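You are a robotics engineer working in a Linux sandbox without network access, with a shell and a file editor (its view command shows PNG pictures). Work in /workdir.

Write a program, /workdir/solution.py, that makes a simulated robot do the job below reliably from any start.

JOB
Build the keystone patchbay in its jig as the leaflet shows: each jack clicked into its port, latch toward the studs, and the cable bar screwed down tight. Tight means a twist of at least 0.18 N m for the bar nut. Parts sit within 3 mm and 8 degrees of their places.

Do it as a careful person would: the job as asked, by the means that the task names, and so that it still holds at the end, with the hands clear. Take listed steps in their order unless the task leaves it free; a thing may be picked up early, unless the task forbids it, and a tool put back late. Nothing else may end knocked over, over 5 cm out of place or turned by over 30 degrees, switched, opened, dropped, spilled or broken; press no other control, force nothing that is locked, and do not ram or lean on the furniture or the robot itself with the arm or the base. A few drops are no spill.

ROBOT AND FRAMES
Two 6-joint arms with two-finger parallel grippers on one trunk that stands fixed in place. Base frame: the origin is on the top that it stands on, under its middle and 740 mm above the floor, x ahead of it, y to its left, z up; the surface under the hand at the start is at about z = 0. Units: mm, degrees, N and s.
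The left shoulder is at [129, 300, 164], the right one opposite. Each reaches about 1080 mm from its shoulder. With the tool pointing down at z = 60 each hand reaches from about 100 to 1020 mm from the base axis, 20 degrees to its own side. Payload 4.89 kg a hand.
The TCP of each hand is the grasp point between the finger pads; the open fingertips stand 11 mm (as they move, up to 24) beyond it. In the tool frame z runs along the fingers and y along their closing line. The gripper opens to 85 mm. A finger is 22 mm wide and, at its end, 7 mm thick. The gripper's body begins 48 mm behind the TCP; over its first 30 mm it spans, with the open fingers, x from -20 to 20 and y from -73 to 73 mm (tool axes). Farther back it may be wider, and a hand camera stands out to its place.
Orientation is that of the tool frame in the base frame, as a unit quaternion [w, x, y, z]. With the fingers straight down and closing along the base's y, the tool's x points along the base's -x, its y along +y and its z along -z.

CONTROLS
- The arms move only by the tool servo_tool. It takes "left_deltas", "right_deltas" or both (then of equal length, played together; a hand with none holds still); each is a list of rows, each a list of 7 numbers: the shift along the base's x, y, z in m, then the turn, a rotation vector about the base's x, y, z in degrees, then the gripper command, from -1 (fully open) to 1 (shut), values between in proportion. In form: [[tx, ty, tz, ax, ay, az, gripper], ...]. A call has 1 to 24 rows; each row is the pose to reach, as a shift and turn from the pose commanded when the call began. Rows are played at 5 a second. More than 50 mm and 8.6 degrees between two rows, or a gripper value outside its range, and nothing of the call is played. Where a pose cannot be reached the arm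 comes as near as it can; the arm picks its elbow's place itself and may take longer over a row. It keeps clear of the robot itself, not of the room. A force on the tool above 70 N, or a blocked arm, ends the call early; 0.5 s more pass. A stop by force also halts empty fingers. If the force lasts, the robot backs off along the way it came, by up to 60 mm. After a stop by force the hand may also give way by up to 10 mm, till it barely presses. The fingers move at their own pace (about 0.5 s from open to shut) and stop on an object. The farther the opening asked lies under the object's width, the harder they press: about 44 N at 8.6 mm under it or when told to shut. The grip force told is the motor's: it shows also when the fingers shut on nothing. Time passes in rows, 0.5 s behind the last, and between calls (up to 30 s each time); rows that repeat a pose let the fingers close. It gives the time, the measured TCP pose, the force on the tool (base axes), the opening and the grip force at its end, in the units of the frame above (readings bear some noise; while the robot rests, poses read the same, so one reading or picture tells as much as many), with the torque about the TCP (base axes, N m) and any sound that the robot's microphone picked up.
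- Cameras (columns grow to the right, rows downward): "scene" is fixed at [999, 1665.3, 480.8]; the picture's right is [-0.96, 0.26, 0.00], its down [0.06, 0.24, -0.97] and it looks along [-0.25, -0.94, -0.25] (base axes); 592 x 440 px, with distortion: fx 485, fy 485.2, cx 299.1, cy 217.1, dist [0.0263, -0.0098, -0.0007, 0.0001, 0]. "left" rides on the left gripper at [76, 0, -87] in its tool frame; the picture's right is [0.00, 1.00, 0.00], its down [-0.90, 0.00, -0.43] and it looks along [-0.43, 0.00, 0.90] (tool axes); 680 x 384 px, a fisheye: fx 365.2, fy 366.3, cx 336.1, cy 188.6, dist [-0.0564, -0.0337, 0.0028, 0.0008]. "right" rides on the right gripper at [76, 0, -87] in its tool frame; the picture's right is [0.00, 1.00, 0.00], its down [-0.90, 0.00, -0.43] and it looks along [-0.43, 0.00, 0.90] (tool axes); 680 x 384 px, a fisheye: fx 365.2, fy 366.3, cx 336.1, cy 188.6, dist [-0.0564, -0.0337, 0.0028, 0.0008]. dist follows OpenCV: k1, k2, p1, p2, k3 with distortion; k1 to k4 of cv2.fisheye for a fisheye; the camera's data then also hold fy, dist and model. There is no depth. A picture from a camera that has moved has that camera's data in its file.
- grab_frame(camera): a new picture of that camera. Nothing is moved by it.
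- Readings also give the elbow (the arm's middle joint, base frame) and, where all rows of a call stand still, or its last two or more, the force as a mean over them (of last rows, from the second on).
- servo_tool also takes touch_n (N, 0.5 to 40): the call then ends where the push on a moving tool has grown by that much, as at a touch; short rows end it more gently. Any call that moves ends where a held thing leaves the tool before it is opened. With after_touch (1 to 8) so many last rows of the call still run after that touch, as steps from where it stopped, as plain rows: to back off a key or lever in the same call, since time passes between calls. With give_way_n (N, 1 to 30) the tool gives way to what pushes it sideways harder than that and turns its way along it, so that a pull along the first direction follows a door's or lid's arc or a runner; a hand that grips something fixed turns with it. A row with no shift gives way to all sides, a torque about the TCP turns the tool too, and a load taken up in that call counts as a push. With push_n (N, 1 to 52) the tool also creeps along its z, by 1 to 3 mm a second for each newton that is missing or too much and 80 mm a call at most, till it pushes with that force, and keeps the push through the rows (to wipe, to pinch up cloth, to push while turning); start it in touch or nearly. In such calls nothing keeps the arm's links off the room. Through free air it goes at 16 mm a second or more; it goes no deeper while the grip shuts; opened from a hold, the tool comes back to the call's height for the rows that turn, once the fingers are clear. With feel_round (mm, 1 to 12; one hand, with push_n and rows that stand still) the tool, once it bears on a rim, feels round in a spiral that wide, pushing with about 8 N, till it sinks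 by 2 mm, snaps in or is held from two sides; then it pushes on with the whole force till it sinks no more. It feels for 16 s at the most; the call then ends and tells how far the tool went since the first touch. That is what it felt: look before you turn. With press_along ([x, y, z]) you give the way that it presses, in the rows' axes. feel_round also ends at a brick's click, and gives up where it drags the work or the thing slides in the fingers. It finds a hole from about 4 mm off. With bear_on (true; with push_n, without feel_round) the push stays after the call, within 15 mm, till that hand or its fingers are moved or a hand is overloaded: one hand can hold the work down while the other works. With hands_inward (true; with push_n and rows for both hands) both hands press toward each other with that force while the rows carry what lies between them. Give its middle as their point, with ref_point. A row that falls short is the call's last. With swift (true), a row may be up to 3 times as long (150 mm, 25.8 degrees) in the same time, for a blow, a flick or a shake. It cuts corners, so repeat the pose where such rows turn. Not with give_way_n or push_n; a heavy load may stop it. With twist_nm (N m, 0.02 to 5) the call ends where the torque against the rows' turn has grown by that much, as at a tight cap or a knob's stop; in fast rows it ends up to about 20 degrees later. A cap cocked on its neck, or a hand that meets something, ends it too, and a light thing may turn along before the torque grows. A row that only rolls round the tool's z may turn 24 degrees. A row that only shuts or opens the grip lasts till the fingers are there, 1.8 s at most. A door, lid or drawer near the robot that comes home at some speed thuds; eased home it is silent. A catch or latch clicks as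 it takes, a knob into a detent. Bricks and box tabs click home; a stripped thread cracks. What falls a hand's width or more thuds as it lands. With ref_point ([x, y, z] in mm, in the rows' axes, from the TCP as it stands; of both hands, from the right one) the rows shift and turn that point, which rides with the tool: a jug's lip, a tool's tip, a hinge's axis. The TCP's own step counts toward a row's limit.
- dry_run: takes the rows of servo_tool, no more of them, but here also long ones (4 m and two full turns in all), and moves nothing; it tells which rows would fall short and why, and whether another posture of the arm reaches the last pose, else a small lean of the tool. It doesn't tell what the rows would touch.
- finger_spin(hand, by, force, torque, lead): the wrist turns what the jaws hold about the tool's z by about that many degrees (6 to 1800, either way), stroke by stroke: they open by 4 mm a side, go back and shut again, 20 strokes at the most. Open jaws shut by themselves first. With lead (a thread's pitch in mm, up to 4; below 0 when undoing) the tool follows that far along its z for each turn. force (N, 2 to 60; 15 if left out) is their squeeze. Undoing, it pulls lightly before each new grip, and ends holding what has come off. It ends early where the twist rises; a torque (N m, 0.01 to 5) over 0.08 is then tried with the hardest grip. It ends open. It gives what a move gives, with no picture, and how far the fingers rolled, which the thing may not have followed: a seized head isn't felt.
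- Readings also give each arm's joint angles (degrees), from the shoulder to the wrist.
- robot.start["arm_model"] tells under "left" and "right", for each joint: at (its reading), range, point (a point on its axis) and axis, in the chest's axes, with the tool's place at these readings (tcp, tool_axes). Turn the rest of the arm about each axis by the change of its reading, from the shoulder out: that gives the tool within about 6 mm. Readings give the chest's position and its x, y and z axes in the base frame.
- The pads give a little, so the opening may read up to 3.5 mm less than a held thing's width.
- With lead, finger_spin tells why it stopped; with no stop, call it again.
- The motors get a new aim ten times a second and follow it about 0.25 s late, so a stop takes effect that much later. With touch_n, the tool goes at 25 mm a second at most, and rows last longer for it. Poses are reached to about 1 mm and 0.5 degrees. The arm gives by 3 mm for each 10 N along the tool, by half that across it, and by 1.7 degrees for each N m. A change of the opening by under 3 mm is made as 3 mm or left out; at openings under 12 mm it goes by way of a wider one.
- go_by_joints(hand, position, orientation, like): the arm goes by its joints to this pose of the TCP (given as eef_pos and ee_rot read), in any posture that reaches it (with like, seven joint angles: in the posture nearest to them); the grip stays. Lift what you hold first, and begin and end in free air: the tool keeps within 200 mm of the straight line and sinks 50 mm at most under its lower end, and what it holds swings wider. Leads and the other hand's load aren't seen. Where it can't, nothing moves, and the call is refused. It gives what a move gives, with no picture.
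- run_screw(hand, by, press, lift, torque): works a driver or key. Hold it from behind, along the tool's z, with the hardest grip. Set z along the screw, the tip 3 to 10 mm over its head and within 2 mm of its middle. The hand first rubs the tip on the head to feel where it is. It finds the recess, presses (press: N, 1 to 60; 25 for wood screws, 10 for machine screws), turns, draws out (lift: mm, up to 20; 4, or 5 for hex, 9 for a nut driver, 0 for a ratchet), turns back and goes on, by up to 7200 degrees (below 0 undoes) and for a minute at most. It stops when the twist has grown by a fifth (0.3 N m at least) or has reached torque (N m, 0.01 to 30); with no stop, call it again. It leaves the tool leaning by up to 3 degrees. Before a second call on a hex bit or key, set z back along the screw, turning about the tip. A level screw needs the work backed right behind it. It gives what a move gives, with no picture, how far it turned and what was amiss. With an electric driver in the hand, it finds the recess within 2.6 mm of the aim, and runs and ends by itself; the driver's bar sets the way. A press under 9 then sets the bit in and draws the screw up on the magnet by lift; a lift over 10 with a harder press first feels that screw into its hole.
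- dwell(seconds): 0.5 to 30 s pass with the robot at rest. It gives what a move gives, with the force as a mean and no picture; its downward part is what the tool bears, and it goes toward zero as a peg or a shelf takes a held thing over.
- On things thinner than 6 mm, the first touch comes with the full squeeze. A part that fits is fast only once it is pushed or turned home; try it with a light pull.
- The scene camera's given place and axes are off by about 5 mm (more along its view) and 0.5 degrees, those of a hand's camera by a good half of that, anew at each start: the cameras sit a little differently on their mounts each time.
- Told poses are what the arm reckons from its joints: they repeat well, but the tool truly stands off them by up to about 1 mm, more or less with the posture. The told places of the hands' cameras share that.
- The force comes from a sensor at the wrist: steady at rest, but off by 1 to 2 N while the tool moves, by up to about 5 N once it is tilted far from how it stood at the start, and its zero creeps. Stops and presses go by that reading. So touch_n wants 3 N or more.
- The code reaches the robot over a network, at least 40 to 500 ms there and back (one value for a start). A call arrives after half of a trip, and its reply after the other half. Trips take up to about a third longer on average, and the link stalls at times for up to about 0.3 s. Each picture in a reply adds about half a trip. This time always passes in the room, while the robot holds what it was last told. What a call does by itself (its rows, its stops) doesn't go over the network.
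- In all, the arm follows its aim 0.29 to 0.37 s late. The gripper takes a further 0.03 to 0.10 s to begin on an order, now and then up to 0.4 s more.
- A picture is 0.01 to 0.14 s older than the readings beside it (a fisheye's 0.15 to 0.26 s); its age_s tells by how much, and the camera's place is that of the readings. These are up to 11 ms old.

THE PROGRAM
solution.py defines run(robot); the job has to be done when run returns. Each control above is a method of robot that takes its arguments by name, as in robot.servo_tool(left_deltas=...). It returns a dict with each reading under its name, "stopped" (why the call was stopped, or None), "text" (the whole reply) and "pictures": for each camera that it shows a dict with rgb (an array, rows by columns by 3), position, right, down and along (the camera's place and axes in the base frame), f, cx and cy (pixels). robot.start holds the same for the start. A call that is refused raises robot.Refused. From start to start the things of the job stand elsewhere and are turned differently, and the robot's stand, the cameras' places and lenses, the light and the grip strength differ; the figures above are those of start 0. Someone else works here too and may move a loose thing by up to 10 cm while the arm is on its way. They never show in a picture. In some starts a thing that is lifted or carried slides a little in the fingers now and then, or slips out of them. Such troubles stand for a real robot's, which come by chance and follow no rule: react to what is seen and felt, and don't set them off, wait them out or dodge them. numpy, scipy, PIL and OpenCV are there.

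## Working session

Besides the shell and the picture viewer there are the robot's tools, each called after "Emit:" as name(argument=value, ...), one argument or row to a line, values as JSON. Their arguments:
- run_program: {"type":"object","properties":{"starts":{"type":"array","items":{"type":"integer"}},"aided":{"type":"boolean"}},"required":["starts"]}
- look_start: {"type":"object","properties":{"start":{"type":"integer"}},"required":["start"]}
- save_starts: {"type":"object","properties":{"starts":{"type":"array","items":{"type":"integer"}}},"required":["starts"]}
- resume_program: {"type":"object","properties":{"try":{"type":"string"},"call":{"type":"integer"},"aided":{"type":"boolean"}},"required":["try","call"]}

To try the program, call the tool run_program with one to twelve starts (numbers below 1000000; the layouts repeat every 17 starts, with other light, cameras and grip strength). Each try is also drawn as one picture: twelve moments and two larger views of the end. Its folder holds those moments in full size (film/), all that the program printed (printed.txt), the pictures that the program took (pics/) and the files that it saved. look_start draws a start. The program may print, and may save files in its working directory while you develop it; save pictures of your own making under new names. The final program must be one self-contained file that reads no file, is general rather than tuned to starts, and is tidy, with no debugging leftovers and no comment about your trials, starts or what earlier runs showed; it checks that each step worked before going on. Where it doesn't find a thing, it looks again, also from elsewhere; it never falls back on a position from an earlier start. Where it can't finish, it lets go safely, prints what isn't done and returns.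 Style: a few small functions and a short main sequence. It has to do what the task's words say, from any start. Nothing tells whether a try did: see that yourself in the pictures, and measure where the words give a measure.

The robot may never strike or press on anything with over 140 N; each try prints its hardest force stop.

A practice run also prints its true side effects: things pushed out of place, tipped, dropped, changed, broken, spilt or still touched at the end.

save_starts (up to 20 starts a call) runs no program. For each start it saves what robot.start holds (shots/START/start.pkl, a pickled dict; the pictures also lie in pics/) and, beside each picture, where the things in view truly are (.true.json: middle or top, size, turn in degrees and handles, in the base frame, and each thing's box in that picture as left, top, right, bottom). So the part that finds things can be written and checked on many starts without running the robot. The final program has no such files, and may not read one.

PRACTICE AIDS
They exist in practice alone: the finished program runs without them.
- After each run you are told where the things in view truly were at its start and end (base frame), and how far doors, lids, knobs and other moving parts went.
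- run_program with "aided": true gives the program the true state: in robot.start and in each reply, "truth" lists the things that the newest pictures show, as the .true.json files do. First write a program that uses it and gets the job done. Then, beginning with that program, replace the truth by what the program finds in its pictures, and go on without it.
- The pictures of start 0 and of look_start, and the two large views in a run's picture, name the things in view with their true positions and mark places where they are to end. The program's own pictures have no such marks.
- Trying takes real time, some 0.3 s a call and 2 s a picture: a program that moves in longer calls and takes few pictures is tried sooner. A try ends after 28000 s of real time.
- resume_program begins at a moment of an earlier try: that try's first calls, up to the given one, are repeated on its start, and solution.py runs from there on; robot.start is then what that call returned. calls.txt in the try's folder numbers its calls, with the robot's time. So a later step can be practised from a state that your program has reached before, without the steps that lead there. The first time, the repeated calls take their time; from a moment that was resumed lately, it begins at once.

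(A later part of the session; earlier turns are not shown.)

```bash
cd /workdir; cmp solution.py solution_v9_clean.py && echo same; for d in runs/059_* runs/060_*; do cmp -s $d/solution.py solution.py && s=same || s=DIFF; echo "$d $s done=$(grep -c '^Done' $d/printed.txt) notdone=$(grep -c '^Not done' $d/printed.txt) left=$(grep -c 'left the tool' $d/printed.txt) slid=$(grep -c 'has slid' $d/printed.txt) trouble=$(grep -c '^Trouble' $d/printed.txt) spins=$(grep -c finger_spin $d/calls.txt)"; done; stat -c '%z %n' runs/060_*/film.png; grep finger_spin runs/060_start124/calls.txt | cut -c1-260; grep -n -B6 -A8 "rose to" solution.py
```

```text
same
runs/059_start116 same done=13 notdone=0 left=1 slid=0 trouble=1 spins=2
runs/059_start117 same done=13 notdone=0 left=1 slid=0 trouble=2 spins=2
runs/059_start118 same done=13 notdone=0 left=0 slid=1 trouble=1 spins=2
runs/059_start119 same done=13 notdone=0 left=2 slid=0 trouble=2 spins=2
runs/059_start120 same done=13 notdone=0 left=0 slid=0 trouble=0 spins=2
runs/059_start121 same done=13 notdone=0 left=0 slid=1 trouble=1 spins=2
runs/060_start122 same done=13 notdone=0 left=0 slid=0 trouble=0 spins=2
runs/060_start123 same done=13 notdone=0 left=1 slid=0 trouble=1 spins=2
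runs/060_start124 same done=13 notdone=0 left=2 slid=1 trouble=4 spins=2
runs/060_start125 same done=13 notdone=0 left=0 slid=0 trouble=0 spins=2
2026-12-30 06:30:04.962365603 +0000 runs/060_start122/film.png
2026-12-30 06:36:08.550380938 +0000 runs/060_start123/film.png
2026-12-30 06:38:34.714387103 +0000 runs/060_start124/film.png
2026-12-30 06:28:28.254361524 +0000 runs/060_start125/film.png
804 1657.9 s finger_spin
904 1870.5 s finger_spin
1644-    check_grip(arm)
1645-    if height > 3.5:
1646-        raise Trouble("the nut binds on its thread")
1647-    for _ in range(3):
1648-        arm.call(cell.robot.finger_spin, hand=arm.name, by=180, force=20, torque=TIGHT, lead=PITCH)
1649-        arm.aim, arm.opening = arm.pose, arm.gap
1650:        if "rose to the torque" in arm.reply["text"]:
1651-            return
1652-    raise Trouble("the nut did not come tight")
1653-
1654-
1655-def check_seated(cell, arm, part, seat):
1656-    """Look from above whether a part that was felt to go home is seen to stand too high after all."""
1657-    shot = cell.shoot(arm)
1658-    track_panel(cell, shot, part.kind, cell.panel @ seat.pose)
```

View /workdir/runs/060_start124/film.png

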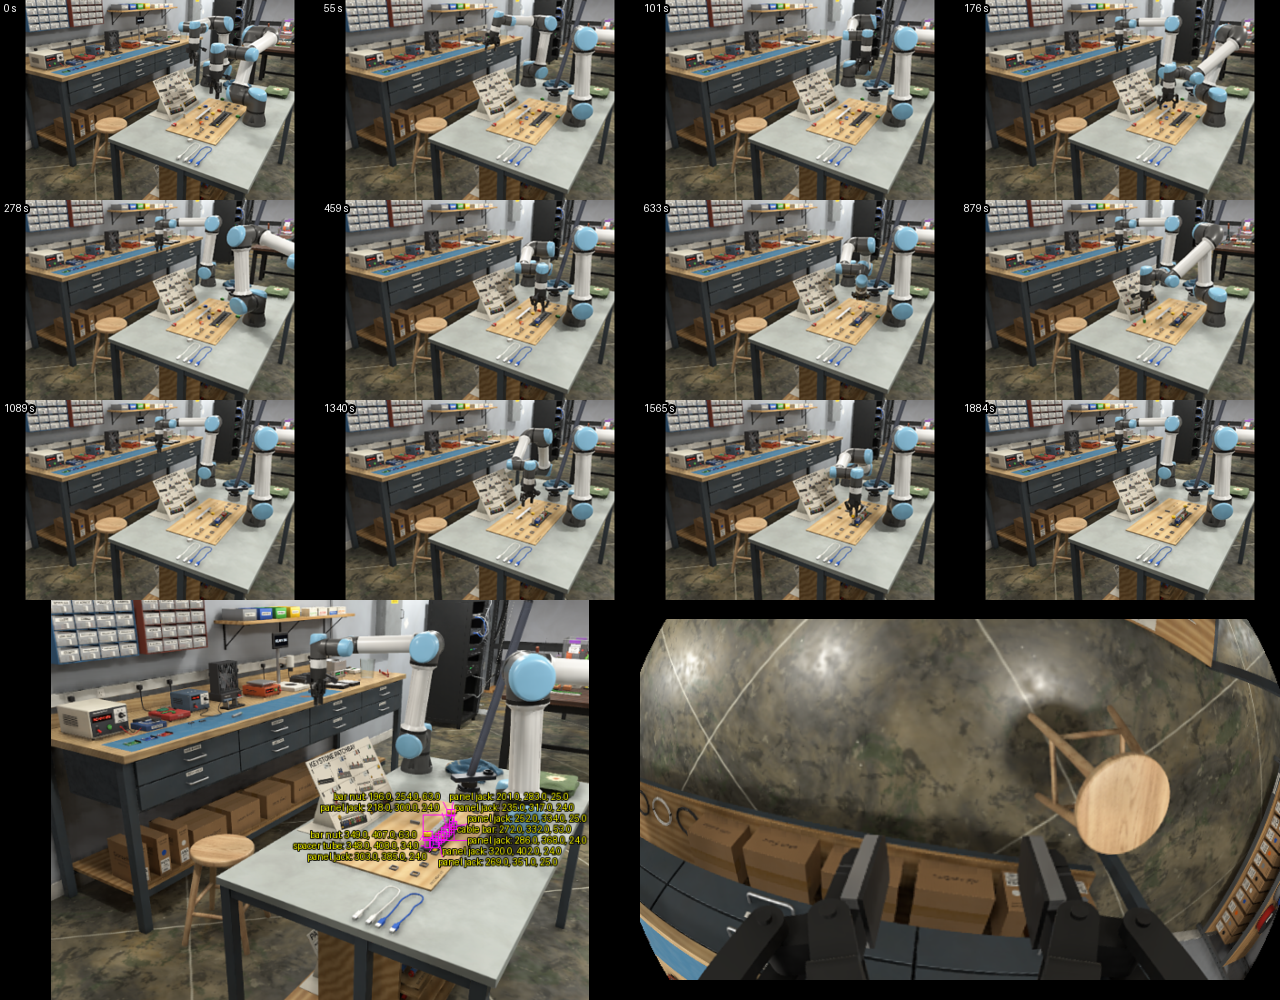

